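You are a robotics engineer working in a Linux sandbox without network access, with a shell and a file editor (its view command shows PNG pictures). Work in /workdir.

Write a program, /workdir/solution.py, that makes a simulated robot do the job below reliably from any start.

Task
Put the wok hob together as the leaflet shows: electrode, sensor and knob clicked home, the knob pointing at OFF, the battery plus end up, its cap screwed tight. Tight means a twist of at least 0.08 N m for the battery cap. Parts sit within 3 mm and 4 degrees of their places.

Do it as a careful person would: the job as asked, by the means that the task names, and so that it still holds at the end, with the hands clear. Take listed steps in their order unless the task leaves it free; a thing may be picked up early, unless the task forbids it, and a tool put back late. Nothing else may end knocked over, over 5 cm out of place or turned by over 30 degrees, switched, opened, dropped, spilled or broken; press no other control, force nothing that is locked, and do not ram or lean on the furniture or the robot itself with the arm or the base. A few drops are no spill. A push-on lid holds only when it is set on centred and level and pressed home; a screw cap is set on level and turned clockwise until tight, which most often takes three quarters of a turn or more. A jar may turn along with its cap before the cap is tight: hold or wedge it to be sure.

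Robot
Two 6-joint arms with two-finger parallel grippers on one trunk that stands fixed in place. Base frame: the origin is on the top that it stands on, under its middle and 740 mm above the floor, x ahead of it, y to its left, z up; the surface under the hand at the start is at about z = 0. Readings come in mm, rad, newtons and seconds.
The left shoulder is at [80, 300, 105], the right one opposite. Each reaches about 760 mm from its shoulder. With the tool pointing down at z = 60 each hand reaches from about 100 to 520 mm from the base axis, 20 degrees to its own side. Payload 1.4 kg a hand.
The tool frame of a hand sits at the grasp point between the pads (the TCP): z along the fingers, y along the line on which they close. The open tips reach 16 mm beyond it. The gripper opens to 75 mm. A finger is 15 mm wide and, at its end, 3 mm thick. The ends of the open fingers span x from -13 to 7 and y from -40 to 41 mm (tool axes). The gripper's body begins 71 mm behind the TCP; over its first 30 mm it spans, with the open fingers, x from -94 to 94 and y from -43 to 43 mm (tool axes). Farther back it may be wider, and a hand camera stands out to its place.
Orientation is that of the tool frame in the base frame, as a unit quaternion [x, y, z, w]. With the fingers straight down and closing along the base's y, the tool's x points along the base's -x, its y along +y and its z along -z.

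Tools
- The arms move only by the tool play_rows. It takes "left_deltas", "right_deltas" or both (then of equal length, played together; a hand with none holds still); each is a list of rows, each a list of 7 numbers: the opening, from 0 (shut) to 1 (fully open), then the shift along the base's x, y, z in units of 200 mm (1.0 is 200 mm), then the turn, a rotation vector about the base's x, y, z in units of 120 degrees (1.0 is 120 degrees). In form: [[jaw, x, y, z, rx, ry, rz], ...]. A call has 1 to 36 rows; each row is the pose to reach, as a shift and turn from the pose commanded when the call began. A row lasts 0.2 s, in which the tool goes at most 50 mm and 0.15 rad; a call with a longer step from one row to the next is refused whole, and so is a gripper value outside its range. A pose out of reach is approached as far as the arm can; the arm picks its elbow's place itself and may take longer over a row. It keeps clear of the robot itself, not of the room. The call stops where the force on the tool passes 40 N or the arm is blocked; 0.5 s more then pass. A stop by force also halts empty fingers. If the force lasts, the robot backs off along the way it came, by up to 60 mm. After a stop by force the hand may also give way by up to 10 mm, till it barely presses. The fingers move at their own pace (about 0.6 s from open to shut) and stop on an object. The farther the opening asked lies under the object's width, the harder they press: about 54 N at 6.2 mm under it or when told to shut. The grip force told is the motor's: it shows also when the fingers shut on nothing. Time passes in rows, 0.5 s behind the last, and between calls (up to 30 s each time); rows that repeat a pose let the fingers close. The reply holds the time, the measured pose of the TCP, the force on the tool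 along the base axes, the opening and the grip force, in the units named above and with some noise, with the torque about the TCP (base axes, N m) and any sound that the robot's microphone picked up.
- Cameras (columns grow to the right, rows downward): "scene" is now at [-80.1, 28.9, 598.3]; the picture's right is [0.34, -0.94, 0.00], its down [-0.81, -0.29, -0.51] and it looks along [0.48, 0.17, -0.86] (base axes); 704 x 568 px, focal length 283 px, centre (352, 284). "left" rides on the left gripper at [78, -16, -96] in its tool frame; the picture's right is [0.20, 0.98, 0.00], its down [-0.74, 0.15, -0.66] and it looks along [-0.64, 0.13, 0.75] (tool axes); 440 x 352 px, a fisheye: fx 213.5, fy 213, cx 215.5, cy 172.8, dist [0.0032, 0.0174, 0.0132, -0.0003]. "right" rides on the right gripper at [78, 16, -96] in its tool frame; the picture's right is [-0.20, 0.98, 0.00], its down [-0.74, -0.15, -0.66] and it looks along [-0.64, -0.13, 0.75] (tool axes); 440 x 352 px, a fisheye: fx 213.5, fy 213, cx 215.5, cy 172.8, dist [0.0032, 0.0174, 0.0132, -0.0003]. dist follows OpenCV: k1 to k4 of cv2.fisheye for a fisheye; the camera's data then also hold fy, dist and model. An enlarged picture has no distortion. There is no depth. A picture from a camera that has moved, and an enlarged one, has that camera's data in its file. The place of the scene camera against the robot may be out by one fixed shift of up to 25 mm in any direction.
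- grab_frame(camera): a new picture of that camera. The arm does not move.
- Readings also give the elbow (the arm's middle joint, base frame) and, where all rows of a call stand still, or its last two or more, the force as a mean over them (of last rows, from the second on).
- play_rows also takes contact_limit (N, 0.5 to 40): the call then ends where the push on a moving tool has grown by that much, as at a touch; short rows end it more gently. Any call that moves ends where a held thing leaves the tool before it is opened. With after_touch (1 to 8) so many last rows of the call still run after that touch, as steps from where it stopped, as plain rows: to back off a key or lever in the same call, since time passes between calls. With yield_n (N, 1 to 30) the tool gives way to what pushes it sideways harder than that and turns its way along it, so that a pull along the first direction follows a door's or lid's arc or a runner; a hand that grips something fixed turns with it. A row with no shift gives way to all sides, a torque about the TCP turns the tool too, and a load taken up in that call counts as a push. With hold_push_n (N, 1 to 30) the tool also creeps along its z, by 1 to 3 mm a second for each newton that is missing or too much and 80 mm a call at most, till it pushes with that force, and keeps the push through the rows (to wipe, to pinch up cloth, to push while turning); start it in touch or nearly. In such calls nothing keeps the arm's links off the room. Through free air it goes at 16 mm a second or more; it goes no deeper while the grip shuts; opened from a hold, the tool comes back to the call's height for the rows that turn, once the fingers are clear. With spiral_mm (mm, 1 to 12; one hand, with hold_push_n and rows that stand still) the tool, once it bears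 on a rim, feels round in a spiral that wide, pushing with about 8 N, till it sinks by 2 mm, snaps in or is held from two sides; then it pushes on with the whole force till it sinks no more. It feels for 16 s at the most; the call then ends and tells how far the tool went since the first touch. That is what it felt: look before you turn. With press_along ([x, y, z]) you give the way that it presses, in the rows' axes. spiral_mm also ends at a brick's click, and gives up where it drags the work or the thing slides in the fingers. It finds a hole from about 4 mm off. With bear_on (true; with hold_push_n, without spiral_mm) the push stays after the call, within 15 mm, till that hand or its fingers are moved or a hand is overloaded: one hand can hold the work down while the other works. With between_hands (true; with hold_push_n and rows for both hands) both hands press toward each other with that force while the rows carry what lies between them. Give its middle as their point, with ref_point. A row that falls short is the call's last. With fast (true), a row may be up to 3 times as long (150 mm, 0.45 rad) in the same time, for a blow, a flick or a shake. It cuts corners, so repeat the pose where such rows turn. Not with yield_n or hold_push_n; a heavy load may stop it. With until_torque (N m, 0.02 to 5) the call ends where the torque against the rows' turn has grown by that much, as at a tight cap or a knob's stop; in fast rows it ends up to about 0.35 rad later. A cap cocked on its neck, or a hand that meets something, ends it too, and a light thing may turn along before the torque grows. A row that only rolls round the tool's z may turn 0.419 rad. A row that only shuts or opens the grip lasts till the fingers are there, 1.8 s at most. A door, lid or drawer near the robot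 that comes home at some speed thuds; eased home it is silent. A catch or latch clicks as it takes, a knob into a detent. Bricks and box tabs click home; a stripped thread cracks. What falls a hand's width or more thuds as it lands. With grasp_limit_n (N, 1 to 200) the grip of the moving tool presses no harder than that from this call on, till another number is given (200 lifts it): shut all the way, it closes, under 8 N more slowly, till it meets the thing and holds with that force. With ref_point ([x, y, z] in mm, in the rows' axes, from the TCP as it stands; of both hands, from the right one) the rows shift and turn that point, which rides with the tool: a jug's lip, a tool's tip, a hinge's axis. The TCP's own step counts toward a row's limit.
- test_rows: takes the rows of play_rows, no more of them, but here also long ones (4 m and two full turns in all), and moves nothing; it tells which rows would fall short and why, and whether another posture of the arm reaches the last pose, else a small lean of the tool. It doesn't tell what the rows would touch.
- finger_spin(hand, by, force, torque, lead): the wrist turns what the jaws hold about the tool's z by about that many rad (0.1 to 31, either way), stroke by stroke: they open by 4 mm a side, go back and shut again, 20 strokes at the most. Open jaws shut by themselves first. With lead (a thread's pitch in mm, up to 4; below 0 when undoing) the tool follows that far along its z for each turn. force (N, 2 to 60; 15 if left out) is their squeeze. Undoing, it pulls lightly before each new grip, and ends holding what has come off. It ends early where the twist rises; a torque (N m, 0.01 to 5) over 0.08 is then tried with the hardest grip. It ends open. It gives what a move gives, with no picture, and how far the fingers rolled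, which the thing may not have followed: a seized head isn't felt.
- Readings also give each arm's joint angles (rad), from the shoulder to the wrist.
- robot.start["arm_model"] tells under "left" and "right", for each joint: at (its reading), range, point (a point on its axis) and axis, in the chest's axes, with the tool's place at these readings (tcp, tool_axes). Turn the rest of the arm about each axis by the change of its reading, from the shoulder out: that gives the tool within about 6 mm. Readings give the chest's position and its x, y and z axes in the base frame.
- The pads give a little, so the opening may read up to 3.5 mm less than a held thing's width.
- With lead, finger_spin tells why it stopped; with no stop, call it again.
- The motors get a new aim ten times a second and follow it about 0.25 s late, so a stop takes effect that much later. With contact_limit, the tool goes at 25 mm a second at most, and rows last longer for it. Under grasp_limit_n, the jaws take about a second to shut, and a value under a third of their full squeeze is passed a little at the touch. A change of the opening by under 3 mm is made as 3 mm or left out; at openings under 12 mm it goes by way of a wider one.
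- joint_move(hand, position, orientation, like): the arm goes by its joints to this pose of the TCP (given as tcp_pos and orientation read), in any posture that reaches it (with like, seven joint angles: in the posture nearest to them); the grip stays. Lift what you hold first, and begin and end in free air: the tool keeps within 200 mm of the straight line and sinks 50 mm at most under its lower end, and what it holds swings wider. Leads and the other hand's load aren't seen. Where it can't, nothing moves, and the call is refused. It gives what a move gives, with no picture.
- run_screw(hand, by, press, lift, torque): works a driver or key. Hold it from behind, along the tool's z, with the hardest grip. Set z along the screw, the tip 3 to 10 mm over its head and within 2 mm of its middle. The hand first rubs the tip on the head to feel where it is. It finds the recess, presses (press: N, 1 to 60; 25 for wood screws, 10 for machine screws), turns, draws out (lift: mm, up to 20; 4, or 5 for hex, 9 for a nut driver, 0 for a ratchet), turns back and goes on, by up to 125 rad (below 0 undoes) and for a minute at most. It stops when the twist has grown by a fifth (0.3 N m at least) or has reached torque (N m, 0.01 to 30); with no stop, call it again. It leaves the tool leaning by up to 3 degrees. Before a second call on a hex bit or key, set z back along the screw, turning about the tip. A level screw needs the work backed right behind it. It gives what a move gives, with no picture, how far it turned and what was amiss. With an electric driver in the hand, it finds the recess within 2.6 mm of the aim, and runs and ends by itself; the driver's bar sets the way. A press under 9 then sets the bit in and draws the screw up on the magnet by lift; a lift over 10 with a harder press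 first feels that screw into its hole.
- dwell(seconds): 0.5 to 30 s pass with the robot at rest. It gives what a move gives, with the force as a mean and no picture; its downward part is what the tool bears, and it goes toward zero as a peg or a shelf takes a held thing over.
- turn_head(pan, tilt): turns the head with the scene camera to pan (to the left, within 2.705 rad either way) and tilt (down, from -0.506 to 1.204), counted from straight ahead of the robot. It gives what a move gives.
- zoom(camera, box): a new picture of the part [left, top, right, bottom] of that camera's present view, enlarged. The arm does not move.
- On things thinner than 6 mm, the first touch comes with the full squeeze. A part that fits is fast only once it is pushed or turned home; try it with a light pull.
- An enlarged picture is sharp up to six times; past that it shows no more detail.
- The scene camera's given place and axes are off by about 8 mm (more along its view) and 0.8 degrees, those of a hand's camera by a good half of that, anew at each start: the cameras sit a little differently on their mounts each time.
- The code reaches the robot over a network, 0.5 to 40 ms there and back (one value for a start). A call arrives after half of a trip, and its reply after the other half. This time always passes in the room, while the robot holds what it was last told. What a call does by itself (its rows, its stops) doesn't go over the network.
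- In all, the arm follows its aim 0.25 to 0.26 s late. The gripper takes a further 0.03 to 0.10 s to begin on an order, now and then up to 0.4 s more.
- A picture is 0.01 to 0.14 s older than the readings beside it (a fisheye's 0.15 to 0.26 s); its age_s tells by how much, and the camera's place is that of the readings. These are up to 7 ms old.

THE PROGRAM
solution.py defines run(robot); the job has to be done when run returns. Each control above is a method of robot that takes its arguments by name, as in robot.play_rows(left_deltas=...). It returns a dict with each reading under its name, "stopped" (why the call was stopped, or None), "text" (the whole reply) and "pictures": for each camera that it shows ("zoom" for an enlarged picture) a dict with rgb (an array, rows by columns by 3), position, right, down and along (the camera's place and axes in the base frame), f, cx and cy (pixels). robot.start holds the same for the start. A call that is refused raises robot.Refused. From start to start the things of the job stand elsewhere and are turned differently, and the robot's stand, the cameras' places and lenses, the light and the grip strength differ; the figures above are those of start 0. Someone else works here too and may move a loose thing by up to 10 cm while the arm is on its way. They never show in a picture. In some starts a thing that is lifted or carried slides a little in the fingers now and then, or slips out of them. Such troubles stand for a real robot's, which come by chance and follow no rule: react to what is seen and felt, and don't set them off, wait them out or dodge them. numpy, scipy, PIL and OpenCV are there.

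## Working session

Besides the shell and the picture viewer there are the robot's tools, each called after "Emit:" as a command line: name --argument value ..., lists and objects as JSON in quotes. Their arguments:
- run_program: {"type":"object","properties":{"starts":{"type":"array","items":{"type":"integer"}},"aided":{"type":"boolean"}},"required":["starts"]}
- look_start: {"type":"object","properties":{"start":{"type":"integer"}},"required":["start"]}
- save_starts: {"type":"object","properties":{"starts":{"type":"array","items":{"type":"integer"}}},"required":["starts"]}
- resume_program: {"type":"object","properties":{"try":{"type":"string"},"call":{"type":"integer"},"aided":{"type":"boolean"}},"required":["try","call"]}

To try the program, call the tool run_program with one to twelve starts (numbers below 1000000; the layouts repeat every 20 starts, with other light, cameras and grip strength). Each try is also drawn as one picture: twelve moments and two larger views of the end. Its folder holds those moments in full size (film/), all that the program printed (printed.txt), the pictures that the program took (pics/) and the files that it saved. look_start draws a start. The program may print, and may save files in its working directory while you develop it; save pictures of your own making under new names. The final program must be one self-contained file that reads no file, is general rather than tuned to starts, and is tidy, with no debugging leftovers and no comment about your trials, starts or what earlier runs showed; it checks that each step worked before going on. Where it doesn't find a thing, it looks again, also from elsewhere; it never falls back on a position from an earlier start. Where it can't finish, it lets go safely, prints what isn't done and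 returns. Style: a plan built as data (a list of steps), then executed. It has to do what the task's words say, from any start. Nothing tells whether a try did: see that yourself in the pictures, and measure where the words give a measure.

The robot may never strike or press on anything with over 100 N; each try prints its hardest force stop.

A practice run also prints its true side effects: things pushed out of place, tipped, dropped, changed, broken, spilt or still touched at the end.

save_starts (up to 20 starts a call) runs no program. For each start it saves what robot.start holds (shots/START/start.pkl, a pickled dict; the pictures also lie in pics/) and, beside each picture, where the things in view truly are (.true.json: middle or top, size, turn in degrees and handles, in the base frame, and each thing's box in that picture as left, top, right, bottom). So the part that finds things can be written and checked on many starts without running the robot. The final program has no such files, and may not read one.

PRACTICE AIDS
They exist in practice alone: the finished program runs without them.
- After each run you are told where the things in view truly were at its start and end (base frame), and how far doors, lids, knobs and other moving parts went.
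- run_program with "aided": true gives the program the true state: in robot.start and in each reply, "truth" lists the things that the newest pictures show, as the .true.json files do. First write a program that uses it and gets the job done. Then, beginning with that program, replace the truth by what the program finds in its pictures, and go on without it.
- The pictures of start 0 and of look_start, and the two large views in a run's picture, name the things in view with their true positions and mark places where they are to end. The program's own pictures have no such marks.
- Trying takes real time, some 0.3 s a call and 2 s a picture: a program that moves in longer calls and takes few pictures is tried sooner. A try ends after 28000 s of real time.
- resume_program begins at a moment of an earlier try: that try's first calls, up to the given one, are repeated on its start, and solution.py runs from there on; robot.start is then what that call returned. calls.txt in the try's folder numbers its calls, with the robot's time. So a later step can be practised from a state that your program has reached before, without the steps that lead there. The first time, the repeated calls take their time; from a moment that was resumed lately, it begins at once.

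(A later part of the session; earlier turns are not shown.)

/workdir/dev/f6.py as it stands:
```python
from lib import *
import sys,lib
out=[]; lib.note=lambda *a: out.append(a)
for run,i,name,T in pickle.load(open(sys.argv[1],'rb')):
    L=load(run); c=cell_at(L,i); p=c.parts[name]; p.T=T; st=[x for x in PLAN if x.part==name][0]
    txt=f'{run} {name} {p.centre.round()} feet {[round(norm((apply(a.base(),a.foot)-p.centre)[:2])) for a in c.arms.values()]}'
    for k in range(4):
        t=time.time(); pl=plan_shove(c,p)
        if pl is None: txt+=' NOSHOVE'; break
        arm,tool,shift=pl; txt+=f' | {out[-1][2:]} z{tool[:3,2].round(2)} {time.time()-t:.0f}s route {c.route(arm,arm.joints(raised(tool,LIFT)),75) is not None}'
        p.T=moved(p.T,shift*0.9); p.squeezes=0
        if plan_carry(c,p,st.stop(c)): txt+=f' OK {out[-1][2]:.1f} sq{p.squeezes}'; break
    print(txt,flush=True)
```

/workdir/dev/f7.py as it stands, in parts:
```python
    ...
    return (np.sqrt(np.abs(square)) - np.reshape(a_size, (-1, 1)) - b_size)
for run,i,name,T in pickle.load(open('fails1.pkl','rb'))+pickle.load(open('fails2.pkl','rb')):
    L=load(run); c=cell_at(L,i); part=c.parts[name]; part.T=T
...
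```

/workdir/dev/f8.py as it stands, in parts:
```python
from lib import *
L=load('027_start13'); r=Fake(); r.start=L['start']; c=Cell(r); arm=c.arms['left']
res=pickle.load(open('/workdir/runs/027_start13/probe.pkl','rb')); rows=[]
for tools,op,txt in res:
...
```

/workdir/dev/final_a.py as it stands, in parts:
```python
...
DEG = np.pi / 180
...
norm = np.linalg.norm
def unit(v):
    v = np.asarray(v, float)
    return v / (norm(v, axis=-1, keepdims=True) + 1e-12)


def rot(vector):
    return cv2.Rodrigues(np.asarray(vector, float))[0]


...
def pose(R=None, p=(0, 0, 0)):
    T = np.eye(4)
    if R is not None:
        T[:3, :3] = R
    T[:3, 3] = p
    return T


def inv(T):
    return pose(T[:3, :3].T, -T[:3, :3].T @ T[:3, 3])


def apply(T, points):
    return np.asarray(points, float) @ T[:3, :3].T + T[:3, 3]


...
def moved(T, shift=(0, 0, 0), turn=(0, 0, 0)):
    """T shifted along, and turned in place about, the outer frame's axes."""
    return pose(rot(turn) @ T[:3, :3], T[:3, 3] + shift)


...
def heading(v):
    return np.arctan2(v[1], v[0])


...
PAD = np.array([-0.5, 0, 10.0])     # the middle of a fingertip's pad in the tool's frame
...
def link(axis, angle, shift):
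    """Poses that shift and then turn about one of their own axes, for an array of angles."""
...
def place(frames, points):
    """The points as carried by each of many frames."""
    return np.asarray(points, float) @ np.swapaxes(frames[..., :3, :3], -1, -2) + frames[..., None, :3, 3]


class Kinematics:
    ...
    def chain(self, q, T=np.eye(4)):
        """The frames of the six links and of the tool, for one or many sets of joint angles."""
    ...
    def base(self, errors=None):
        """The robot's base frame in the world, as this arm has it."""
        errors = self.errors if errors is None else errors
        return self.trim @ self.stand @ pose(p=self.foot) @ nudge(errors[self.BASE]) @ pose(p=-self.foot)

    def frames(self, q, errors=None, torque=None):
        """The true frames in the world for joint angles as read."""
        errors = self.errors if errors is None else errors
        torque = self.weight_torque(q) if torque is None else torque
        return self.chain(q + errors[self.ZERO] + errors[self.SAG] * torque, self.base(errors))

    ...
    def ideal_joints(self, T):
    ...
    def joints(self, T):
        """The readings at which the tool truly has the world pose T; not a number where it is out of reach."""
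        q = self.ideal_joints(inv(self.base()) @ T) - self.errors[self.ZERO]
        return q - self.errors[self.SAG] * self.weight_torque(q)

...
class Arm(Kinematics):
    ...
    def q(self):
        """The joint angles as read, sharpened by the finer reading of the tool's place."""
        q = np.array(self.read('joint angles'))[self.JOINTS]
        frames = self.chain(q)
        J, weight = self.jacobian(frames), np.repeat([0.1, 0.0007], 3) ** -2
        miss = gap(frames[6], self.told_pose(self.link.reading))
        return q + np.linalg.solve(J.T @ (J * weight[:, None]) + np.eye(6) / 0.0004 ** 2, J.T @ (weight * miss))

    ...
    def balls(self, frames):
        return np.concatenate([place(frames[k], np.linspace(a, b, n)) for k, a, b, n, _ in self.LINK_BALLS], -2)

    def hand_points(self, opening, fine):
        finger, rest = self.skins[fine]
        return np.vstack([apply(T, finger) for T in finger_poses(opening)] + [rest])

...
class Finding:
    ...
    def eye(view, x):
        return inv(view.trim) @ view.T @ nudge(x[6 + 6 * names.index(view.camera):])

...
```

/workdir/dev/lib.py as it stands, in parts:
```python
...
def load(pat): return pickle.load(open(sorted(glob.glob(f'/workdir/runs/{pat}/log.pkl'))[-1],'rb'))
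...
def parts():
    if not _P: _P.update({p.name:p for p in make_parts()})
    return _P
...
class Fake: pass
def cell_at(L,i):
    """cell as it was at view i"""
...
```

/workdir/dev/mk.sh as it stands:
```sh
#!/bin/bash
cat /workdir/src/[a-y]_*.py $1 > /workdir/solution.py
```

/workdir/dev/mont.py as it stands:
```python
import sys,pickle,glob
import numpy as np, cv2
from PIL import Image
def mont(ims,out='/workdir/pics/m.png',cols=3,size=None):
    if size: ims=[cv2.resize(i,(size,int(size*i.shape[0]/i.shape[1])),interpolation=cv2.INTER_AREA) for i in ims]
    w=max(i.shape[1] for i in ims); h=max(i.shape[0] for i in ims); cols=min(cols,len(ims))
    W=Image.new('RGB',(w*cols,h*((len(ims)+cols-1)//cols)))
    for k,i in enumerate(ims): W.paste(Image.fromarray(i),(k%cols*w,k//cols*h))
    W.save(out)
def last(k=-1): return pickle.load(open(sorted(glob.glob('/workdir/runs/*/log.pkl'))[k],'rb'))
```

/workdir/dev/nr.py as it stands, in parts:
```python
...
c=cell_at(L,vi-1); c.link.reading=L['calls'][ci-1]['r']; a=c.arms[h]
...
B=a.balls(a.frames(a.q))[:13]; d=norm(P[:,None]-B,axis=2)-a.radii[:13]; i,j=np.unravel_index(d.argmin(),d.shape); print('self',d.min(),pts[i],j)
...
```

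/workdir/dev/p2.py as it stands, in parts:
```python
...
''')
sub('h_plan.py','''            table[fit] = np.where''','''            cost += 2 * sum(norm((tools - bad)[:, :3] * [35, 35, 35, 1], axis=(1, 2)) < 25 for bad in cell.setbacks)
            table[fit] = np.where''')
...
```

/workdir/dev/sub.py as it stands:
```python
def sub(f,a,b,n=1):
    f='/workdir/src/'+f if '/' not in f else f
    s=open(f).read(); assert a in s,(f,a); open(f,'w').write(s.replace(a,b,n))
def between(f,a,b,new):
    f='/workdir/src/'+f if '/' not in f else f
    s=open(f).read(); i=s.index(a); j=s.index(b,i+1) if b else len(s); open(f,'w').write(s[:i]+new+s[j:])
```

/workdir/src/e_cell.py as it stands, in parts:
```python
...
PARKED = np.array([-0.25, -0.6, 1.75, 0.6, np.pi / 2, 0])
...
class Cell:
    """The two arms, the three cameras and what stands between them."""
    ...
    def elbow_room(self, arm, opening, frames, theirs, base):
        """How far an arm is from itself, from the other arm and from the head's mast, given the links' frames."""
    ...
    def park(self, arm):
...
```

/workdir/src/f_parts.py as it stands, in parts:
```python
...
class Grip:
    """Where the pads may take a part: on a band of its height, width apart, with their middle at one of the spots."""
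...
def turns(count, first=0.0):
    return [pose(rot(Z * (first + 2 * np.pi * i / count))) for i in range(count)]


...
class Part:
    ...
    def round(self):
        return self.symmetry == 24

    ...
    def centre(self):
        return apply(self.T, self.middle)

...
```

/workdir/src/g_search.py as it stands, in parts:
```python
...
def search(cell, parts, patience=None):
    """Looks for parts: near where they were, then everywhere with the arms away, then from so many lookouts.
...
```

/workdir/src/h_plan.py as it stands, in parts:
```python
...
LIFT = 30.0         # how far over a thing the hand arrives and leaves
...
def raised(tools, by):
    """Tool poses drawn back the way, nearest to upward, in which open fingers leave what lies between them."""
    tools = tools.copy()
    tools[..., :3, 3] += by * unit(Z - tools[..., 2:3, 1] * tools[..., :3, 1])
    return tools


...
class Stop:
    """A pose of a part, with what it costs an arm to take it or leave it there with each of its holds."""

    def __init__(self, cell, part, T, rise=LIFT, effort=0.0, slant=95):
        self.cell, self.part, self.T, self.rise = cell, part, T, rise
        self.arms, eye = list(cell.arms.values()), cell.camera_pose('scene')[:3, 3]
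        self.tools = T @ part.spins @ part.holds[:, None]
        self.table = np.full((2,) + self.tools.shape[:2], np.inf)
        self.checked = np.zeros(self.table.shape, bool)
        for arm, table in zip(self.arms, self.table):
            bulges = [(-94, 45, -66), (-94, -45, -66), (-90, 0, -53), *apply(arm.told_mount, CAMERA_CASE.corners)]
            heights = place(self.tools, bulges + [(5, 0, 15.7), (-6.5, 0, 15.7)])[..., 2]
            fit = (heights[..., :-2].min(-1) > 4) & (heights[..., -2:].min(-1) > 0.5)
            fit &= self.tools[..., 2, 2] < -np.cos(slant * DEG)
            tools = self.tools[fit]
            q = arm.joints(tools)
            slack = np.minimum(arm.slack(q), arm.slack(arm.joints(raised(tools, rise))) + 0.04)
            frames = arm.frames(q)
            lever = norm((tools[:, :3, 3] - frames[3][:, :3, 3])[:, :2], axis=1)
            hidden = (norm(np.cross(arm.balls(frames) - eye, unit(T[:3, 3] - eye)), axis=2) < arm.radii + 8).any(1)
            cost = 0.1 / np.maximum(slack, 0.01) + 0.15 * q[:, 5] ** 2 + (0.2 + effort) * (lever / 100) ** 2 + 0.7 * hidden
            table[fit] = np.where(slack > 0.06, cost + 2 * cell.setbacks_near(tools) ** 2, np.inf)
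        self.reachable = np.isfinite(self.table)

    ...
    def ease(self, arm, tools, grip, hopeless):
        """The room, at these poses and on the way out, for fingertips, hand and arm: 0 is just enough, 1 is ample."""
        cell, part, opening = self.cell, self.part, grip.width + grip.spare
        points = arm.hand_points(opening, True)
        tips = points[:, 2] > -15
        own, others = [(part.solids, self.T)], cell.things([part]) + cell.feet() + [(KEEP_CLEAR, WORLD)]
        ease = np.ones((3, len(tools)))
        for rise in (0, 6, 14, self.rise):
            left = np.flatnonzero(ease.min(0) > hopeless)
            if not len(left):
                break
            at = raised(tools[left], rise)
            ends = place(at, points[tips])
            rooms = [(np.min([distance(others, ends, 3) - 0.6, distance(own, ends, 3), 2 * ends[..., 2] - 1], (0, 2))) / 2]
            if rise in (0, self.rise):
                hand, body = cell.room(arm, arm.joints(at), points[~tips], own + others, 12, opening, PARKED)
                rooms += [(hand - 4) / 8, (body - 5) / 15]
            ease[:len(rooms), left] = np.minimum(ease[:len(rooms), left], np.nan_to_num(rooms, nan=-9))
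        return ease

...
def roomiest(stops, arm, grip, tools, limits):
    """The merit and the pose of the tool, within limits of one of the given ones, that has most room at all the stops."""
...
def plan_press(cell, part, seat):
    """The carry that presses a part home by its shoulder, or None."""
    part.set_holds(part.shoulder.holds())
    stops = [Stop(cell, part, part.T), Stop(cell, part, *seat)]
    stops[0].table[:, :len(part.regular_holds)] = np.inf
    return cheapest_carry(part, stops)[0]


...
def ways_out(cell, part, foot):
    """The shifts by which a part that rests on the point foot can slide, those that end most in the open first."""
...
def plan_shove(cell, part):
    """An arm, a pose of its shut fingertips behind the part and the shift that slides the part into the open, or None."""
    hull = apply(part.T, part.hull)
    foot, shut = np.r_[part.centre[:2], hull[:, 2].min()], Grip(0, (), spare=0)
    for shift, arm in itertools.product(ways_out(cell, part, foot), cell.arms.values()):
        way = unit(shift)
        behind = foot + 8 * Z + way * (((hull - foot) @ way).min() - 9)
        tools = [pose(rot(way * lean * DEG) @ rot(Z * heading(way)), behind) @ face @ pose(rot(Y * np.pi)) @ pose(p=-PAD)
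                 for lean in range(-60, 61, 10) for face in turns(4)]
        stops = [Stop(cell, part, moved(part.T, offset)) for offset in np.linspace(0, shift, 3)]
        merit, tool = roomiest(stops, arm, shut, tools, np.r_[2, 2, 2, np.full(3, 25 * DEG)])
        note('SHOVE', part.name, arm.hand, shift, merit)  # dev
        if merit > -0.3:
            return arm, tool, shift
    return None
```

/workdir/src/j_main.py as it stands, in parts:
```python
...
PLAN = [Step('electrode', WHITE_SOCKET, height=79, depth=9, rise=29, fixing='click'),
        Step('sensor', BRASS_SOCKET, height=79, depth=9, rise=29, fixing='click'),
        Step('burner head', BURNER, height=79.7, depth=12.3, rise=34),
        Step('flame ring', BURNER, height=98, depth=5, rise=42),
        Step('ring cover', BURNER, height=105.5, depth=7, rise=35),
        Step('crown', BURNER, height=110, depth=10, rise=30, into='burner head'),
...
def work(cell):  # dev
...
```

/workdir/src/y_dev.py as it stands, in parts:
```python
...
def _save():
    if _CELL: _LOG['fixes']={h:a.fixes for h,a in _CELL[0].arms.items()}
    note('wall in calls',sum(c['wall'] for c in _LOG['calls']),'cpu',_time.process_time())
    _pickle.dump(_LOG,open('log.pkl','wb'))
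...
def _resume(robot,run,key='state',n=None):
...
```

```bash
cd /workdir/dev; cat > f9.py <<'EOF'
from lib import *
import sys,lib
def apart(a, a_size, b, b_size):
    square = (a * a).sum(-1)[..., :, None] + (b * b).sum(-1)[..., None, :] - 2 * a @ np.swapaxes(b, -1, -2)
    return (np.sqrt(np.abs(square)) - np.reshape(a_size, (-1, 1)) - b_size)
for run,i,name,T in pickle.load(open('fails1.pkl','rb'))+pickle.load(open('fails2.pkl','rb')):
    if run[-2:]+name not in ('93knob','60battery','75sensor'): continue
    L=load(run); c=cell=cell_at(L,i); part=c.parts[name]; part.T=T
    hull = apply(part.T, part.hull)
    foot, shut = np.r_[part.centre[:2], hull[:, 2].min()], Grip(0, (), spare=0)
    arm=min(c.arms.values(),key=lambda a:norm(apply(a.base(),a.foot)-foot)); out=unit((foot-apply(arm.base(),arm.foot))*[1,1,0])
    print(run,name,foot,apply(arm.base(),arm.foot))
    for shift in ways_out(c,part,foot):
        way = unit(shift)
        if not -.2<way@out<.6 or norm(shift)>30: continue
        behind = foot + 8 * Z + way * (((hull - foot) @ way).min() - 9)
        tools = [pose(rot(way * lean * DEG) @ rot(Z * heading(way)), behind) @ face @ pose(rot(Y * np.pi)) @ pose(p=-PAD)
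                 for lean in range(-60, 61, 10) for face in turns(4)]
        stops = [Stop(cell, part, moved(part.T, offset)) for offset in np.linspace(0, shift, 3)]
        merit, tool = roomiest(stops, arm, shut, tools, np.r_[2, 2, 2, np.full(3, 25 * DEG)])
        tools=np.array([raised(moved(tool,o),r) for o in (0*shift,shift) for r in (0,30)]); q=arm.joints(tools)
        pts=arm.hand_points(0,False); pad=np.where(pts[:, 0] < 10, np.clip(2 - pts[:, 2] / 3, 0, 24), 28); t=''
        for fr in arm.frames(q),arm.chain(q):
            D=apart(place(fr[6],pts),pad,arm.balls(fr)[:,:9],arm.radii[:9]); k=np.unravel_index(D.argmin(),D.shape); t+=f' {D.min():.0f} pose{k[0]} pt{pts[k[1]].round()} ball{k[2]}'
        print(f'  {way@out:.2f} {merit:.2f}',[s.ease(arm,(s.T@inv(part.T)@tool)[None],shut,-9)[:,0].round(1).tolist() for s in stops[::2]],tool[:3,2],t)
EOF
python3 f9.py
```

```text
024_start60 battery [-239.17 -440.53   -0.13] [-315.4  -431.75    0.85]
  0.60 -0.56 [[0.9, 0.1, -0.5], [0.9, -0.4, -0.4]] [-0.54 -0.47 -0.7 ]  -2 pose0 pt[-27.  48. -66.] ball2 -3 pose0 pt[-27.  48. -66.] ball2
  0.37 -0.59 [[1.0, -0.4, -0.1], [1.0, -0.4, -0.4]] [-0.55 -0.49 -0.68]  -1 pose2 pt[-27.  48. -66.] ball2 -1 pose2 pt[-27.  48. -66.] ball2
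  0.40 -1.49 [[1.0, -0.6, -1.1], [1.0, -1.3, -1.4]] [-0.25  0.57 -0.78]  -14 pose2 pt[-27. -48. -76.] ball2 -16 pose2 pt[-27. -48. -76.] ball2
  0.15 -1.78 [[1.0, -1.1, -1.6], [1.0, -1.5, -1.7]] [-0.34  0.31 -0.89]  -19 pose2 pt[-27. -48. -76.] ball2 -21 pose2 pt[-27. -48. -76.] ball2
  0.11 -0.94 [[1.0, -0.6, 0.1], [1.0, -0.6, -0.5]] [-0.59 -0.43 -0.68]  -2 pose2 pt[-27.  48. -66.] ball2 -2 pose2 pt[-27.  48. -66.] ball2
  -0.11 -1.79 [[-1.5, -1.2, -1.5], [-1.5, -0.7, -1.0]] [-0.39 -0.36 -0.85]  -16 pose0 pt[  7.  48. -66.] ball2 -18 pose0 pt[  7.  48. -66.] ball2
  -0.15 -1.31 [[1.0, -1.1, -0.7], [1.0, -0.9, -1.2]] [-0.49 -0.22 -0.85]  -12 pose2 pt[  7.  48. -66.] ball2 -13 pose2 pt[  7.  48. -66.] ball2
026_start93 knob [-243.6   150.9    -0.11] [-296.87  167.78   -4.34]
  0.54 -1.56 [[-0.6, 1.0, -0.8], [-0.6, -1.2, -1.4]] [-0.57 -0.56 -0.6 ]  -16 pose2 pt[  7. -48. -66.] ball2 -8 pose2 pt[  7. -48. -66.] ball2
  0.46 -0.76 [[0.6, 0.1, -0.6], [0.6, -0.3, -0.6]] [-0.26  0.78 -0.57]  -4 pose2 pt[-27. -48. -76.] ball2 1 pose2 pt[-27. -48. -76.] ball2
  0.30 -1.18 [[1.0, -0.4, -0.9], [1.0, -0.4, -1.0]] [-0.7  -0.16 -0.7 ]  -10 pose2 pt[-27.  48. -66.] ball2 -3 pose2 pt[-27.  48. -66.] ball2
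  0.21 -0.89 [[1.0, 0.1, -0.2], [1.0, -0.6, -0.6]] [-0.34  0.73 -0.6 ]  -4 pose2 pt[-27. -48. -76.] ball2 1 pose2 pt[  7. -48. -66.] ball2
  0.05 -1.45 [[-1.0, -1.0, -0.8], [-1.0, -0.9, -1.2]] [-0.65 -0.13 -0.75]  -14 pose2 pt[-27. -48. -76.] ball2 -8 pose2 pt[-27. -48. -76.] ball2
  -0.05 -1.46 [[1.0, -1.1, -0.8], [1.0, -1.2, -1.2]] [-0.6   0.26 -0.76]  -13 pose2 pt[-27. -48. -76.] ball2 -7 pose2 pt[-27. -48. -76.] ball2
025_start75 sensor [-264.88 -315.81   -0.05] [-331.09 -287.69    1.05]
  0.39 -0.54 [[1.0, -0.4, -0.4], [1.0, -0.4, -0.3]] [-0.74 -0.06 -0.68]  5 pose0 pt[  7.  48. -66.] ball2 -2 pose0 pt[-6.  0. 16.] ball0
  0.37 -0.74 [[0.2, 0.5, -0.7], [1.0, -0.7, -0.6]] [-0.32  0.65 -0.69]  4 pose0 pt[  7. -48. -66.] ball2 -5 pose0 pt[  7. -48. -66.] ball2
  0.14 -0.45 [[1.0, -0.2, -0.3], [1.0, -0.1, -0.3]] [-0.69  0.12 -0.71]  6 pose2 pt[  7.  48. -66.] ball2 1 pose2 pt[  7.  48. -66.] ball2
  0.12 -0.91 [[-0.5, -0.6, -0.8], [-0.5, -0.8, -0.8]] [-0.64  0.16 -0.75]  -1 pose0 pt[  7.  48. -66.] ball2 -7 pose0 pt[  7.  48. -66.] ball2
  -0.12 -0.57 [[1.0, -0.2, -0.1], [1.0, 0.3, -0.4]] [-0.66  0.17 -0.74]  4 pose2 pt[  7.  48. -66.] ball2 -2 pose2 pt[  7.  48. -66.] ball2
  -0.14 -0.42 [[1.0, 0.1, -0.3], [1.0, -0.3, -0.2]] [-0.72  0.07 -0.69]  8 pose0 pt[-27.  48. -66.] ball2 0 pose0 pt[-27.  48. -66.] ball2
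```

```bash
cd /workdir/dev; cat > ed.py <<'EOF'
from sub import *
sub('h_plan.py',"rise=LIFT, effort=0.0, slant=95):\n        self.cell, self.part, self.T, self.rise = cell, part, T, rise","rise=LIFT, effort=0.0, slant=95, elbow_room=5):\n        self.cell, self.part, self.T, self.rise, self.elbow_room = cell, part, T, rise, elbow_room")
sub('h_plan.py',"(body - 5) / 15","(body - self.elbow_room) / 15")
sub('h_plan.py',"moved(part.T, offset)) for offset","moved(part.T, offset), elbow_room=-6) for offset")
sub('h_plan.py',"if merit > -0.3:","if merit > -0.25:")
EOF
python3 ed.py
export OMP_NUM_THREADS=1 OPENBLAS_NUM_THREADS=1
(python3 f6.py fails1.pkl > o1 2>&1 &  python3 f6.py fails2.pkl > o2 2>&1; wait); cat o1 o2 | sed 's/np.float64//g; s/np.int64//g; s/array//g' | sed -E 's/([0-9]\.[0-9][0-9])[0-9]+/\1/g'; cat t14.py; grep -n "STATE" ../runs/026_start93/notes.txt | sed -n 14,20p;  grep -n "STATE" ../runs/026_start84/notes.txt | tail -4
```

```text
025_start99 crown cover [-240. -380.    8.] feet [653, 96] | ('right', ([24.15,  6.47,  0.  ]), (0.17)) z[-0.12  0.67 -0.73] 15s route True OK 14.5 sq1
025_start99 battery cap [-244.  239.   13.] feet [63, 575] | ('left', ([53.13, 14.24,  0.  ]), (-0.12)) z[-0.21  0.77 -0.6 ] 25s route True OK 11.8 sq0
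025_start73 knob [-236.  117.   13.] feet [79, 547] | ('left', ([55.,  0.,  0.]), (-0.05)) z[-0.19  0.68 -0.71] 29s route True OK 11.8 sq1
024_start60 battery [-239. -441.   25.] feet [618, 77] | ('right', ([ 12.5 , -21.65,   0.  ]), (-0.18)) z[-0.48 -0.53 -0.7 ] 59s route True OK 13.9 sq1
026_start93 knob [-244.  151.   13.] feet [56, 580] | ('left', ([17.68, 17.68,  0.  ]), (-0.08)) z[-0.31  0.73 -0.6 ] 77s route True OK 17.4 sq1
025_start80 battery [-249. -440.   25.] feet [615, 67] NOSHOVE
025_start79 battery cap [-235.  292.   13.] feet [67, 628] | ('left', ([14.24, 53.13,  0.  ]), (-0.17)) z[-0.66 -0.03 -0.75] 32s route True OK 12.8 sq0
025_start80 knob [-254.  186.   14.] feet [70, 620] | ('left', ([ 38.89, -38.89,   0.  ]), (0.03)) z[-0.47 -0.59 -0.66] 25s route True OK 7.2 sq0
025_start78 battery [-244. -424.   25.] feet [600, 72] | ('right', ([ 17.68, -17.68,   0.  ]), (-0.02)) z[-0.51 -0.47 -0.72] 61s route True OK 16.6 sq1
025_start75 sensor [-265. -316.    6.] feet [642, 72] | ('right', ([ -0., -55.,   0.]), (-0.05)) z[-0.7  -0.01 -0.71] 28s route True OK 19.0 sq1
025_start74 knob [-243.  192.   13.] feet [80, 625] | ('left', ([ 53.13, -14.24,   0.  ]), (-0.17)) z[-0.32 -0.71 -0.63] 16s route True OK 4.0 sq0
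024_start66 knob [-242.  192.   14.] feet [74, 626] | ('left', ([ 47.63, -27.5 ,   0.  ]), (0.14)) z[-0.43 -0.65 -0.62] 23s route True OK 13.3 sq0
from lib import *
V=[]
for r in('012_start10','012_start11'):
    L=load(r)
    for i,d in enumerate(L['views']):
        if d.get('fit',('',))[0]=='knob' and d['cam']!='scene' and d['share']>.45:
            v=getview(L,i); a=d['arms'][v.camera]; v.bl=[(FINGER,inv(v.T)@a['tool']@T) for T in finger_poses(a['opening'])]; v.P=inv(d['fitT'])@d['fit'][1]; V.append(v)
print(len(V))
def model(p): return [Lathe([(0,0),(p[0],0),(p[0],p[1]),(p[2],p[3]),(0,p[3])],'black'),rounded_box((-p[4],p[4]),(-p[5],p[5]),(8,p[6]),'black',p[7]),box((p[8],p[9]),(-p[10],p[10]),(22,p[6]+p[11]),'white')]
p=np.array([19,11.5,15.9,14.6,16.5,5.55,26.2,2.0,0,15.15,2.55,.25])
def score(p,fit=False):
    m=model(p); s=[];sh=[]
    for v in V:
        if fit:
            f=fit_edges([Sight(v,m,lambda x:v.P@nudge(x),lambda x:v.bl)],np.r_[2,2,2,.07,.07,.07],reaches=(10,5,3)); v.P=v.P@nudge(f.x); sh.append(f.share)
        t=Trace(v,m,v.P,v.bl,spacing=3); t.search(5); s.append(t.match(np.zeros(len(t.at)),1.5)[1].mean())
    if fit: print(np.array(sh))
    return np.mean(s)
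for it in range(12):
    b=score(p,True)
    for k in range(1,len(p)):
        for d in (-.4,.4,-.15,.15) if it<4 else (-.07,.07):
            q=p.copy(); q[k]+=d; s=score(q)
            if s>b+.0005: b,p=s,q
    print(b,p)
mont([cv2.resize(upright(v,(255*(overlay(v,[(model(p),v.T@v.P)])/255)**.7).astype(np.uint8)),(480,480),interpolation=cv2.INTER_AREA) for v in V[::2][:6]],cols=3)
432:[1151s c766 v250] STATE
438:[1172s c773 v257] STATE
444:[1197s c780 v264] STATE
450:[1223s c787 v271] STATE
456:[1248s c794 v278] STATE
462:[1284s c801 v285] STATE
468:[1310s c808 v292] STATE
262:[731s c445 v155] STATE
278:[755s c466 v162] STATE
281:[973s c614 v276] STATE
284:[1178s c762 v390] STATE
```

```bash
cd /workdir/dev; cat > rs.py <<'EOF'
def run(robot):
    for line in open('/workdir/dev/resume.txt'):
        name,n=line.split(); n=int(n)
        L=_pickle.load(open(f'/workdir/runs/{name}/log.pkl','rb'))
        r=[x['r'] for x in L['calls'][:n] if 'left_tcp_pos' in x['r']][-1]; now=robot.dwell(seconds=.5)
        if all(norm(np.subtract(r[k],now[k]))<3 for k in('left_tcp_pos','right_tcp_pos')): break
    else: raise SystemExit('no match')
    cell,S=_resume(robot,name,'states',n)
    try: work(cell)
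    finally: _save()
    for arm in cell.arms.values(): cell.park(arm)
    print([s.part for s in PLAN if not cell.parts[s.part].seated])
EOF
printf '026_start93 766\n026_start84 466\n' > resume.txt; ./mk.sh rs.py; sed -n '765,768p' ../runs/026_start93/calls.txt | cut -c1-100
```

```text
765 677.1 s zoom
766 677.1 s zoom
767 679.4 s zoom
768 679.5 s zoom
```

Emit:
resume_program --try "026_start93" --call 766

```text
start 93: the program crashed; ended at 1063 s after 92 calls; force stops 0; side effects: none; picture: runs/028_start93/film.png
truly, at the start (base frame, mm): burner head middle [464.0, -75.0, 32.0], turned -90.0 degrees; flame ring middle [464.0, -208.0, 19.0], turned -90.0 degrees; ring cover middle [336.0, -208.0, 19.0], turned -90.0 degrees; inner flame crown middle [369.0, -40.0, 23.0], turned 75.0 degrees; inner flame cover middle [257.0, -67.0, 20.0], turned -162.0 degrees; wok stand middle [408.0, 401.0, 49.0], turned -179.0 degrees; knob collar middle [262.0, 390.0, 17.0], turned -90.0 degrees; hob battery middle [188.0, -274.0, 25.0], turned 158.0 degrees; spark electrode middle [206.0, -130.0, 6.0], turned -24.0 degrees; flame sensor middle [182.0, -191.0, 7.0], turned -61.0 degrees; hob knob middle [186.0, 274.0, 13.0], turned 53.0 degrees; battery cap middle [197.0, 440.0, 13.0], turned -167.0 degrees; orange t-shirt middle [368.0, -378.0, 36.0], its own corners (two of the hem, then the upper outer ends) [[372.0, -457.0, 5.0], [364.0, -385.0, 5.0], [466.0, -329.0, 5.0], [291.0, -433.0, 5.0]], the middle of its top edge [391.0, -294.0, 9.0], 21% lying open; washing basket middle [377.0, -381.0, 40.0], turned 0.0 degrees; wok hob case middle [372.0, 130.0, 53.0], turned -90.0 degrees; wok hob work board middle [372.0, 130.0, 13.0],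 turned -90.0 degrees
truly, at the end (base frame, mm): burner head middle [407.0, 130.0, 100.0], turned -82.0 degrees; flame ring middle [408.0, 130.0, 105.0], turned -12.0 degrees; ring cover middle [408.0, 130.0, 113.0], turned -97.0 degrees; inner flame crown middle [407.0, 130.0, 121.0], turned 128.0 degrees; inner flame cover middle [408.0, 130.0, 133.0], turned -134.0 degrees; wok stand middle [408.0, 401.0, 49.0], turned -179.0 degrees; knob collar middle [272.0, 55.0, 77.0], turned -176.0 degrees; spark electrode middle [361.0, 174.0, 97.0], turned -169.0 degrees; flame sensor middle [361.0, 86.0, 98.0], turned -58.0 degrees; hob knob middle [128.0, 281.0, 13.0], turned 48.0 degrees; battery cap middle [197.0, 440.0, 13.0], turned -167.0 degrees; wok hob work board middle [372.0, 130.0, 13.0], turned -90.0 degrees; wok hob case middle [372.0, 130.0, 53.0], turned -90.0 degrees; orange t-shirt middle [368.0, -378.0, 36.0], its own corners (two of the hem, then the upper outer ends) [[372.0, -457.0, 5.0], [364.0, -385.0, 5.0], [466.0, -329.0, 5.0], [291.0, -433.0, 5.0]], the middle of its top edge [391.0, -294.0, 9.0], 21% lying open; washing basket middle [377.0, -381.0, 40.0], turned 0.0 degrees; light switch rocker middle [735.0, -400.0, 583.0], turned to 7.0 degrees (shut -7.0, open 7.0)
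truly, parts that move: light switch rocker turns from -7 (shut) to 7 (open) degrees: 7 at the start, 7 to 7 on the way, 7 at the end
knob: the left arm was halted: out of reach, approached as far as the arm can: row 33 (row 33: the arm would meet the robot's body; short by 14.0 mm and 0.087 rad)
knob: no hold brings the knob to its seat
knob: no hold brings the knob to its seat
knob: no hold brings the knob to its seat
knob: no hold brings the knob to its seat
knob: no hold brings the knob to its seat
knob: no hold brings the knob to its seat
knob: no hold brings the knob to its seat
knob: no hold brings the knob to its seat
knob: no hold brings the knob to its seat
knob: the left arm was halted: out of reach, approached as far as the arm can: row 3 (row 3: the arm would meet the robot's body; short by 10.0 mm and 0.07 rad)
knob: no hold brings the knob to its seat
Traceback (most recent call last):
  File "solution.py", line 2500, in run
    for arm in cell.arms.values(): cell.park(arm)
                                   ~~~~~~~~~^^^^^
  File "solution.py", line 1030, in park
    self.travel(arm, PARKED)
    ~~~~~~~~~~~^^^^^^^^^^^^^
  File "solution.py", line 1021, in travel
    arm.follow([q + arm.give(q) for q in way], pace=1.0 if arm.load is None else 0.8, rest=2)
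    ~~~~~~~~~~^^^^^^^^^^^^^^^^^^^^^^^^^^^^^^^^^^^^^^^^^^^^^^^^^^^^^^^^^^^^^^^^^^^^^^^^^^^^^^^
  File "solution.py", line 785, in follow
    self.play(poses + poses[-1:] * rest)
    ~~~~~~~~~^^^^^^^^^^^^^^^^^^^^^^^^^^^
  File "solution.py", line 763, in play
    raise Trouble(f'the {self.hand} arm was halted: {halt}')
<run_path>.Trouble: the left arm was halted: out of reach, approached as far as the arm can: row 1 (row 1: the arm would meet the robot's body; short by 9.0 mm and 0.035 rad)
```

Emit:
resume_program --try "026_start84" --call 466

```text
start 84: the program ran to its end; ended at 1051 s after 683 calls; force stops 0; side effects: none; picture: runs/029_start84/film.png
truly, at the start (base frame, mm): burner head middle [464.0, -75.0, 32.0], turned -90.0 degrees; flame ring middle [464.0, -208.0, 19.0], turned -90.0 degrees; ring cover middle [336.0, -208.0, 19.0], turned -90.0 degrees; inner flame crown middle [361.0, -67.0, 23.0], turned -78.0 degrees; inner flame cover middle [277.0, -86.0, 20.0], turned -111.0 degrees; wok stand middle [420.0, 385.0, 49.0], turned -90.0 degrees; knob collar middle [342.0, 539.0, 13.0], turned -131.0 degrees; hob battery middle [176.0, -262.0, 25.0], turned 139.0 degrees; spark electrode middle [184.0, -114.0, 6.0], turned -117.0 degrees; flame sensor middle [222.0, -150.0, 18.0], turned 5.0 degrees; hob knob middle [162.0, 293.0, 13.0], turned 20.0 degrees; battery cap middle [177.0, 433.0, 13.0], turned -96.0 degrees; orange t-shirt middle [368.0, -378.0, 36.0], its own corners (two of the hem, then the upper outer ends) [[372.0, -457.0, 5.0], [364.0, -385.0, 5.0], [466.0, -329.0, 5.0], [291.0, -433.0, 5.0]], the middle of its top edge [391.0, -294.0, 9.0], 21% lying open; washing basket middle [377.0, -381.0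, 40.0], turned 0.0 degrees; wok hob case middle [372.0, 130.0, 53.0], turned -90.0 degrees; wok hob work board middle [372.0, 130.0, 13.0], turned -90.0 degrees
truly, at the end (base frame, mm): burner head middle [406.0, 130.0, 100.0], turned -82.0 degrees; flame ring middle [406.0, 129.0, 105.0], turned -19.0 degrees; ring cover middle [407.0, 130.0, 113.0], turned -72.0 degrees; inner flame crown middle [407.0, 130.0, 121.0], turned -61.0 degrees; inner flame cover middle [407.0, 131.0, 133.0], turned -142.0 degrees; wok stand middle [407.0, 130.0, 109.0], turned -180.0 degrees; knob collar middle [272.0, 55.0, 77.0], turned 97.0 degrees; spark electrode middle [361.0, 174.0, 97.0], turned 112.0 degrees; flame sensor middle [361.0, 86.0, 98.0], turned -101.0 degrees; hob knob middle [272.0, 55.0, 95.0], turned -90.0 degrees; battery cap middle [272.0, 205.0, 85.0], turned 161.0 degrees; orange t-shirt middle [368.0, -378.0, 36.0], its own corners (two of the hem, then the upper outer ends) [[372.0, -457.0, 5.0], [364.0, -385.0, 5.0], [466.0, -329.0, 5.0], [291.0, -433.0, 5.0]], the middle of its top edge [391.0, -294.0, 9.0], 21% lying open; washing basket middle [377.0, -381.0, 40.0], turned 0.0 degrees; gas rail leaflet middle [641.0, 365.0, 133.0], turned -90.0 degrees; wok hob case middle [372.0, 130.0, 53.0], turned -90.0 degrees; light switch rocker middle [735.0, -400.0, 583.0], turned to 7.0 degrees (shut -7.0, open 7.0)
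truly, parts that move: light switch rocker turns from -7 (shut) to 7 (open) degrees: 7 at the start, 7 to 7 on the way, 7 at the end
[]
```

```bash
cd /workdir/dev; grep -v "SHOVE knob right\|squeeze" ../runs/028_start93/notes.txt | cut -c1-260 | head -50; grep -n " > " ../runs/028_start93/notes.txt | cut -c1-420; cat nr.py; cat > f10.py <<'EOF'
from lib import *
L=load('028_start93'); r=Fake(); r.start=L['start']; c=Cell(r); arm=c.arms['left']
for n,x in enumerate(L['calls']):
    if x['name']=='play_rows' and 'left_deltas' in x['kw']:
        c.link.reading=x['r']; q=arm.q; fr=arm.chain(q[None]); op=arm.opening
        pts=arm.hand_points(op,True); H=place(fr[6],pts)[0]; B=arm.balls(fr)[0]; D=(norm(H[:,None]-B[:9],axis=2)-arm.radii[:9]); k=np.unravel_index(D.argmin(),D.shape)
        print(n,len(x['kw']['left_deltas']),q,op,c.elbow_room(arm,op,fr,c.arms['right'].chain(PARKED),np.eye(4)),D.min(),pts[k[0]],k[1],x['r']['left_force'],'halt' if 'out of reach' in x['r']['text'] else '')
EOF
python3 f10.py
```

```text
[721s c1 v0] STATE
[721s c2 v1] HOB 0.95 [ 0.05 -0.02  0.   -0.   -0.    0.02]
[726s c8 v7] found knob 0 1.11 [-243.6   150.87   13.48] 0.48 true None
[740s c8 v7] SHOVE knob left [ 47.63 -27.5    0.  ] -1.37
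[745s c8 v7] SHOVE knob left [ 53.13 -14.24   0.  ] -1.53
[749s c8 v7] SHOVE knob left [55.  0.  0.] -1.02
[753s c8 v7] SHOVE knob left [ 38.89 -38.89   0.  ] -1.21
[758s c8 v7] SHOVE knob left [53.13 14.24  0.  ] -0.67
[762s c8 v7] SHOVE knob left [ 27.5  -47.63   0.  ] -1.26
[766s c8 v7] SHOVE knob left [47.63 27.5   0.  ] -0.57
[770s c8 v7] SHOVE knob left [ 14.24 -53.13   0.  ] -0.84
[774s c8 v7] SHOVE knob left [38.89 38.89  0.  ] -0.62
[779s c8 v7] SHOVE knob left [ -0. -55.   0.] -1.12
[782s c8 v7] SHOVE knob left [27.5  47.63  0.  ] -1.22
[786s c8 v7] SHOVE knob left [24.15 -6.47  0.  ] -1.54
[790s c8 v7] SHOVE knob left [ 21.65 -12.5    0.  ] -1.31
[795s c8 v7] SHOVE knob left [25.  0.  0.] -1.13
[799s c8 v7] SHOVE knob left [-14.24 -53.13   0.  ] -1.25
[803s c8 v7] SHOVE knob left [ 17.68 -17.68   0.  ] -0.97
[807s c8 v7] SHOVE knob left [24.15  6.47  0.  ] -0.63
[812s c8 v7] SHOVE knob left [ 12.5  -21.65   0.  ] -0.94
[815s c8 v7] SHOVE knob left [14.24 53.13  0.  ] -1.27
[819s c8 v7] SHOVE knob left [21.65 12.5   0.  ] -0.25
[823s c8 v7] SHOVE knob left [  6.47 -24.15   0.  ] -0.86
[827s c8 v7] SHOVE knob left [17.68 17.68  0.  ] -0.10
[852s c9 v7]    > play_rows None ["left hand out of reach, approached as far as the arm can: row 33 (row 33: the arm would meet the robot's body; short by 14.0 mm and 0.087 rad)"]
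[852s c9 v7] TROUBLE the left arm was halted: out of reach, approached as far as the arm can: row 33 (row 33: the arm would meet the robot's body; short by 14.0 mm and 0.087 rad)
[852s c9 v7] STATE
[853s c10 v8] HOB 0.89 [ 0.19 -0.05 -0.   -0.    0.    0.07]
[858s c16 v14] found knob 0 1.08 [-243.61  150.89   13.48] 0.57 true None
[872s c16 v14] SHOVE knob left [ 47.63 -27.5    0.  ] -1.48
[876s c16 v14] SHOVE knob left [ 53.13 -14.24   0.  ] -1.79
[880s c16 v14] SHOVE knob left [55.  0.  0.] -1.12
[885s c16 v14] SHOVE knob left [ 38.89 -38.89   0.  ] -1.26
[889s c16 v14] SHOVE knob left [53.13 14.24  0.  ] -0.77
[894s c16 v14] SHOVE knob left [ 27.5  -47.63   0.  ] -1.05
[898s c16 v14] SHOVE knob left [47.63 27.5   0.  ] -0.77
[902s c16 v14] SHOVE knob left [ 14.24 -53.13   0.  ] -0.98
[906s c16 v14] SHOVE knob left [38.89 38.89  0.  ] -1.10
[911s c16 v14] SHOVE knob left [ -0. -55.   0.] -1.05
[914s c16 v14] SHOVE knob left [27.5  47.63  0.  ] -1.36
[918s c16 v14] SHOVE knob left [24.15 -6.47  0.  ] -1.61
[922s c16 v14] SHOVE knob left [ 21.65 -12.5    0.  ] -1.25
[926s c16 v14] SHOVE knob left [25.  0.  0.] -1.21
[931s c16 v14] SHOVE knob left [-14.24 -53.13   0.  ] -1.02
[935s c16 v14] SHOVE knob left [ 17.68 -17.68   0.  ] -0.89
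[938s c16 v14] SHOVE knob left [24.15  6.47  0.  ] -0.75
[943s c16 v14] SHOVE knob left [ 12.5  -21.65   0.  ] -0.78
[946s c16 v14] SHOVE knob left [14.24 53.13  0.  ] -1.29
[950s c16 v14] SHOVE knob left [21.65 12.5   0.  ] -0.36
49:[852s c9 v7]    > play_rows None ["left hand out of reach, approached as far as the arm can: row 33 (row 33: the arm would meet the robot's body; short by 14.0 mm and 0.087 rad)"]
1015:[3128s c80 v77]    > play_rows None ["left hand out of reach, approached as far as the arm can: row 3 (row 3: the arm would meet the robot's body; short by 10.0 mm and 0.07 rad)"]
1122:[3368s c91 v87]    > play_rows None ["left hand out of reach, approached as far as the arm can: row 1 (row 1: the arm would meet the robot's body; short by 9.0 mm and 0.035 rad)"]
from lib import *
import lib,sys; lib.note=lambda *a:None
L=load(sys.argv[1]); ci,vi,h=int(sys.argv[2]),int(sys.argv[3]),sys.argv[4]
c=cell_at(L,vi-1); c.link.reading=L['calls'][ci-1]['r']; a=c.arms[h]
pts=a.hand_points(a.opening,True); P=apply(a.tool,pts); print('q',a.q,'low',a.low,'high',a.high)
for n,th in [('feet',c.feet()),('fix',c.fixtures())]+[(k,[(p.solids,p.T)]) for k,p in c.parts.items() if p.T is not None]:
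    d=distance(th,P,40)
    if d.min()<39: print(n,d.min().round(1),pts[d.argmin()])
print('table',P[:,2].min(),pts[P[:,2].argmin()])
B=a.balls(a.frames(a.q))[:13]; d=norm(P[:,None]-B,axis=2)-a.radii[:13]; i,j=np.unravel_index(d.argmin(),d.shape); print('self',d.min(),pts[i],j)
for k in (ci-2,ci-1,ci):
    r=L['calls'][k-1]['r']; F=np.array(r[h+'_force']); M=np.array(r[h+'_ft_torque'])*1000; R=a.told_pose(r)[:3,:3]
    p0=np.cross(F,M)/(F@F); print(F,M,'line in tool frame',[ (R.T@(p0+t*unit(F))).round() for t in (-60,0,60)])
print('camera',a.mount()[:3,3],'feet pts',apply(inv(a.base()),P[i]),'balls',apply(inv(a.base()),B[:7]))
8 36 [ 1.23  0.24  2.23  1.34  1.48 -1.29] 0.0 [42.93] 63.03389853136363 [-2.08 -2.18 14.47] 0 [-0.3, 0.1, 1.4] halt
79 7 [ 1.31  0.26  2.27  1.37  1.48 -1.34] 0.0 [27.41] 43.803369195014284 [-2.08 -2.18 14.47] 0 [0.7, 0.4, 0.3] halt
```

```bash
cd /workdir/dev; cat > f11.py <<'EOF'
from lib import *
L=load('027_start13'); r=Fake(); r.start=L['start']; c=Cell(r); arm=c.arms['left']
res=pickle.load(open('/workdir/runs/027_start13/probe.pkl','rb'))
for tools,op,txt in res:
    m=re.search(r'short: row ([\d, ]+) \(',txt)
    if not m: continue
    rows=[int(x) for x in m[1].split(',')]
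    if len(rows)!=len(tools)-rows[0]+1 or 'shoulder' in txt:
        k=rows[0]-1; print(rows[:6],len(rows),arm.ideal_joints(tools[k]),tools[k][:3,3],txt[m.end():][:110])
L=load('028_start93')
c.link.reading=L['calls'][0]['r']
S=load('026_start93')['states'][766]; aim=S['arms']['left']['aim']
for row in L['calls'][8]['kw']['left_deltas'][24:]:
    v=np.array(row[1:])*np.repeat([200,120*DEG],3); T=moved(aim,v[:3],v[3:]); q=arm.ideal_joints(T); fr=arm.chain(q[None])
    pts=arm.hand_points(0,True); H=place(fr[6],pts)[0]; B=arm.balls(fr)[0]; D=(norm(H[:,None]-B[:15],axis=2)-arm.radii[:15]); k=np.unravel_index(D.argmin(),D.shape)
    print(q,T[:3,3],D.min().round(),pts[k[0]].round(),k[1],H[:,2].min().round(),pts[H[:,2].argmin()].round())
EOF
python3 f11.py
```

```text
[1, 19, 20, 21, 22, 23] 19 [-0.5   0.13  2.15  1.45  1.17 -1.73] [200.85 349.37  45.4 ] row 1: joint 4 at its end (1 is at the shoulder); short by 115.0 mm and 0.611 rad; no clear posture reaches th
[1, 2, 3, 4, 5, 6] 36 [ 0.88  0.26  2.23  1.45  1.82 -1.55] [203.49 257.6   44.87] row 1: joint 5 at its end (1 is at the shoulder); short by 254.0 mm and 1.868 rad; no clear posture reaches th
[1, 27, 28, 29, 30, 31] 11 [0.1  0.39 2.01 1.49 1.93 1.09] [210.19 307.63  44.85] row 1: joint 4 at its end (1 is at the shoulder); short by 106.0 mm and 0.559 rad; no clear posture reaches th
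[1, 2, 3, 4, 5, 6] 36 [ 1.12  0.25  2.21  1.4   1.79 -1.31] [186.16 219.8   45.46] row 1: joint 5 at its end (1 is at the shoulder); short by 272.0 mm and 1.937 rad; no clear posture reaches th
[1, 2, 3, 4, 5, 6] 25 [0.34 0.39 2.08 1.45 1.43 0.98] [170.69 197.59  45.3 ] row 1: joint 4 at its end (1 is at the shoulder); short by 227.0 mm and 1.134 rad; no clear posture reaches th
[1, 29, 30, 31, 32, 33] 9 [-0.32  0.57  1.93  1.51  1.68 -0.29] [191.6  375.88  44.84] row 1: joint 4 at its end (1 is at the shoulder); short by 133.0 mm and 0.82 rad; no clear posture reaches the
[1, 2, 3, 4, 5, 6] 24 [ 0.48  0.25  2.12  1.52  1.61 -1.79] [209.79 276.98  45.24] row 1: joint 4 at its end (1 is at the shoulder); short by 194.0 mm and 1.571 rad; no clear posture reaches th
[1, 25, 26, 27, 28, 29] 13 [-0.68  0.54  2.02  1.49  1.62  1.47] [198.01 365.52  14.25] row 1: joint 4 at its end (1 is at the shoulder); short by 191.0 mm and 1.326 rad; no clear posture reaches th
[1, 2, 3, 4, 5, 6] 29 [-0.42  0.26  2.07  1.52  1.33 -1.68] [196.98 364.28  45.23] row 1: joint 4 at its end (1 is at the shoulder); short by 175.0 mm and 1.012 rad; no clear posture reaches th
[1, 29, 30, 31, 32, 33] 9 [0.33 0.49 1.97 1.48 1.52 0.51] [191.1  223.81  45.31] row 1: joint 4 at its end (1 is at the shoulder); short by 162.0 mm and 0.855 rad; no clear posture reaches th
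[1, 2, 3, 4, 5, 6] 36 [ 1.13  0.03  2.4   1.26  1.76 -2.03] [179.58 211.21  16.37] row 1: joint 6 at its end (1 is at the shoulder); short by 276.0 mm and 1.571 rad; no clear posture reaches th
[1, 2, 3, 4, 5, 6] 35 [-0.23  0.06  2.25  1.43  1.45  1.89] [207.14 271.2   46.15] row 1: joint 4 at its end (1 is at the shoulder); short by 207.0 mm and 1.379 rad; no clear posture reaches th
[1, 25, 26, 27, 28, 29] 13 [0.34 0.27 2.16 1.38 1.79 1.74] [200.22 243.7   15.55] row 1: joint 4 at its end (1 is at the shoulder); short by 173.0 mm and 0.768 rad; no clear posture reaches th
[1, 25, 26, 27, 28, 29] 13 [0.6  0.6  1.91 1.52 1.78 0.18] [198.07 237.07  44.56] row 1: joint 4 at its end (1 is at the shoulder); short by 105.0 mm and 0.611 rad; no clear posture reaches th
[1, 2, 3, 4, 5, 6] 36 [0.3  0.27 2.08 1.51 1.68 1.65] [195.42 231.67  45.45] row 1: joint 4 at its end (1 is at the shoulder); short by 215.0 mm and 1.065 rad; no clear posture reaches th
[1, 27, 28, 29, 30, 31] 11 [-0.69  0.57  1.92  1.53  1.33 -0.47] [188.63 380.36  44.55] row 1: joint 4 at its end (1 is at the shoulder); short by 126.0 mm and 0.716 rad; no clear posture reaches th
[1, 28, 29, 30, 31, 32] 10 [-0.09  0.51  1.97  1.49  1.64 -0.55] [203.71 348.63  45.11] row 1: joint 4 at its end (1 is at the shoulder); short by 100.0 mm and 0.628 rad; no clear posture reaches th
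[1, 24, 25, 26, 27, 28] 14 [-0.46  0.33  2.14  1.43  2.    1.86] [178.   392.68  14.35] row 1: joint 4 at its end (1 is at the shoulder); short by 170.0 mm and 0.995 rad; no clear posture reaches th
[1, 2, 3, 4, 5, 6] 36 [-0.89  0.22  2.18  1.51  1.43  1.91] [195.94 365.48  45.05] row 1: joint 5 at its end (1 is at the shoulder); short by 257.0 mm and 2.094 rad; no clear posture reaches th
[1, 25, 26, 27, 28, 29] 13 [-0.68  0.63  1.95  1.51  1.29  0.18] [203.22 348.2   43.95] row 1: joint 4 at its end (1 is at the shoulder); short by 117.0 mm and 0.768 rad; no clear posture reaches th
[1, 24, 25, 26, 27, 28] 14 [0.09 0.46 2.16 1.35 1.38 1.2 ] [184.56 215.51  14.82] row 1: joint 4 at its end (1 is at the shoulder); short by 229.0 mm and 1.204 rad; no clear posture reaches th
[1, 27, 28, 29, 30, 31] 11 [-0.45  0.56  1.92  1.52  1.55  0.43] [205.15 345.67  44.9 ] row 1: joint 4 at its end (1 is at the shoulder); short by 132.0 mm and 0.838 rad; no clear posture reaches th
[1, 27, 28, 29, 30, 31] 11 [-0.43  0.6   1.91  1.52  1.43  0.03] [206.86 339.12  44.64] row 1: joint 4 at its end (1 is at the shoulder); short by 124.0 mm and 0.768 rad; no clear posture reaches th
[1] 1 [0.59 0.78 1.87 1.5  1.48 0.29] [170.41 194.24  13.75] row 1: joint 4 at its end (1 is at the shoulder); short by 198.0 mm and 1.047 rad; another posture of the arm 
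[1, 2, 3, 4, 5, 6] 34 [-0.52  0.15  2.13  1.51  1.79  2.02] [192.06 373.31  45.56] row 1: joint 4 at its end (1 is at the shoulder); short by 189.0 mm and 1.344 rad; no clear posture reaches th
[1, 21, 22, 23, 24, 25] 17 [0.01 0.19 2.24 1.32 1.56 1.72] [203.39 253.86  16.17] row 1: joint 4 at its end (1 is at the shoulder); short by 177.0 mm and 0.942 rad; no clear posture reaches th
[1, 15, 16, 17, 18, 19] 23 [0.09 0.17 2.27 1.33 1.3  1.16] [175.09 206.49  46.01] row 1: joint 4 at its end (1 is at the shoulder); short by 196.0 mm and 1.047 rad; no clear posture reaches th
[1, 2, 3, 25, 26, 27] 15 [ 0.58  0.48  2.03  1.52  1.34 -1.79] [189.19 218.96  14.04] row 1: joint 4 at its end (1 is at the shoulder); short by 227.0 mm and 1.623 rad; no clear posture reaches th
[1, 25, 26, 27, 28, 29] 13 [0.46 0.42 2.06 1.43 1.88 1.46] [199.22 240.88  14.76] row 1: joint 4 at its end (1 is at the shoulder); short by 153.0 mm and 0.646 rad; no clear posture reaches th
[ 1.1  -0.11  1.99  1.15  1.45 -0.92] [184.76  90.16 105.69] 72.0 [ -20.    0. -135.] 14 89.0 [ 5.  0. 16.]
[ 1.12 -0.06  2.02  1.18  1.46 -0.97] [175.7  101.99  87.39] 73.0 [ -20.    0. -135.] 14 71.0 [ 5.  0. 16.]
[ 1.14 -0.02  2.06  1.21  1.46 -1.03] [166.55 115.23  71.37] 73.0 [ -20.    0. -135.] 14 56.0 [ 5.  0. 16.]
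[ 1.16  0.03  2.09  1.23  1.46 -1.08] [157.48 129.66  57.68] 73.0 [ -20.    0. -135.] 14 42.0 [-6.  0. 16.]
[ 1.18  0.08  2.13  1.26  1.47 -1.13] [148.64 145.06  46.34] 72.0 [ -20.    0. -135.] 14 31.0 [-6.  0. 16.]
[ 1.2   0.12  2.16  1.29  1.47 -1.18] [140.18 161.22  37.37] 72.0 [ -20.    0. -135.] 14 23.0 [-6.  0. 16.]
[ 1.22  0.17  2.2   1.32  1.48 -1.23] [132.2  177.91  30.77] 72.0 [ -20.    0. -135.] 14 17.0 [-6.  0. 16.]
[ 1.24  0.22  2.23  1.35  1.48 -1.28] [124.79 194.9   26.51] 61.0 [-2. -2. 14.] 0 13.0 [-8.  2. 14.]
[ 1.26  0.27  2.27  1.37  1.48 -1.33] [118.05 211.96  24.57] 43.0 [-2. -2. 14.] 0 12.0 [-8.  2. 14.]
[ 1.27  0.3   2.29  1.39  1.49 -1.36] [113.95 223.25  24.54] 30.0 [-8. -2. 14.] 0 13.0 [-8.  2. 14.]
[ 1.28  0.31  2.3   1.4   1.49 -1.38] [112.03 228.85  24.9 ] 24.0 [-8. -2. 14.] 0 13.0 [-8.  2. 14.]
[ 1.28  0.31  2.3   1.4   1.49 -1.38] [112.03 228.85  24.9 ] 24.0 [-8. -2. 14.] 0 13.0 [-8.  2. 14.]
```

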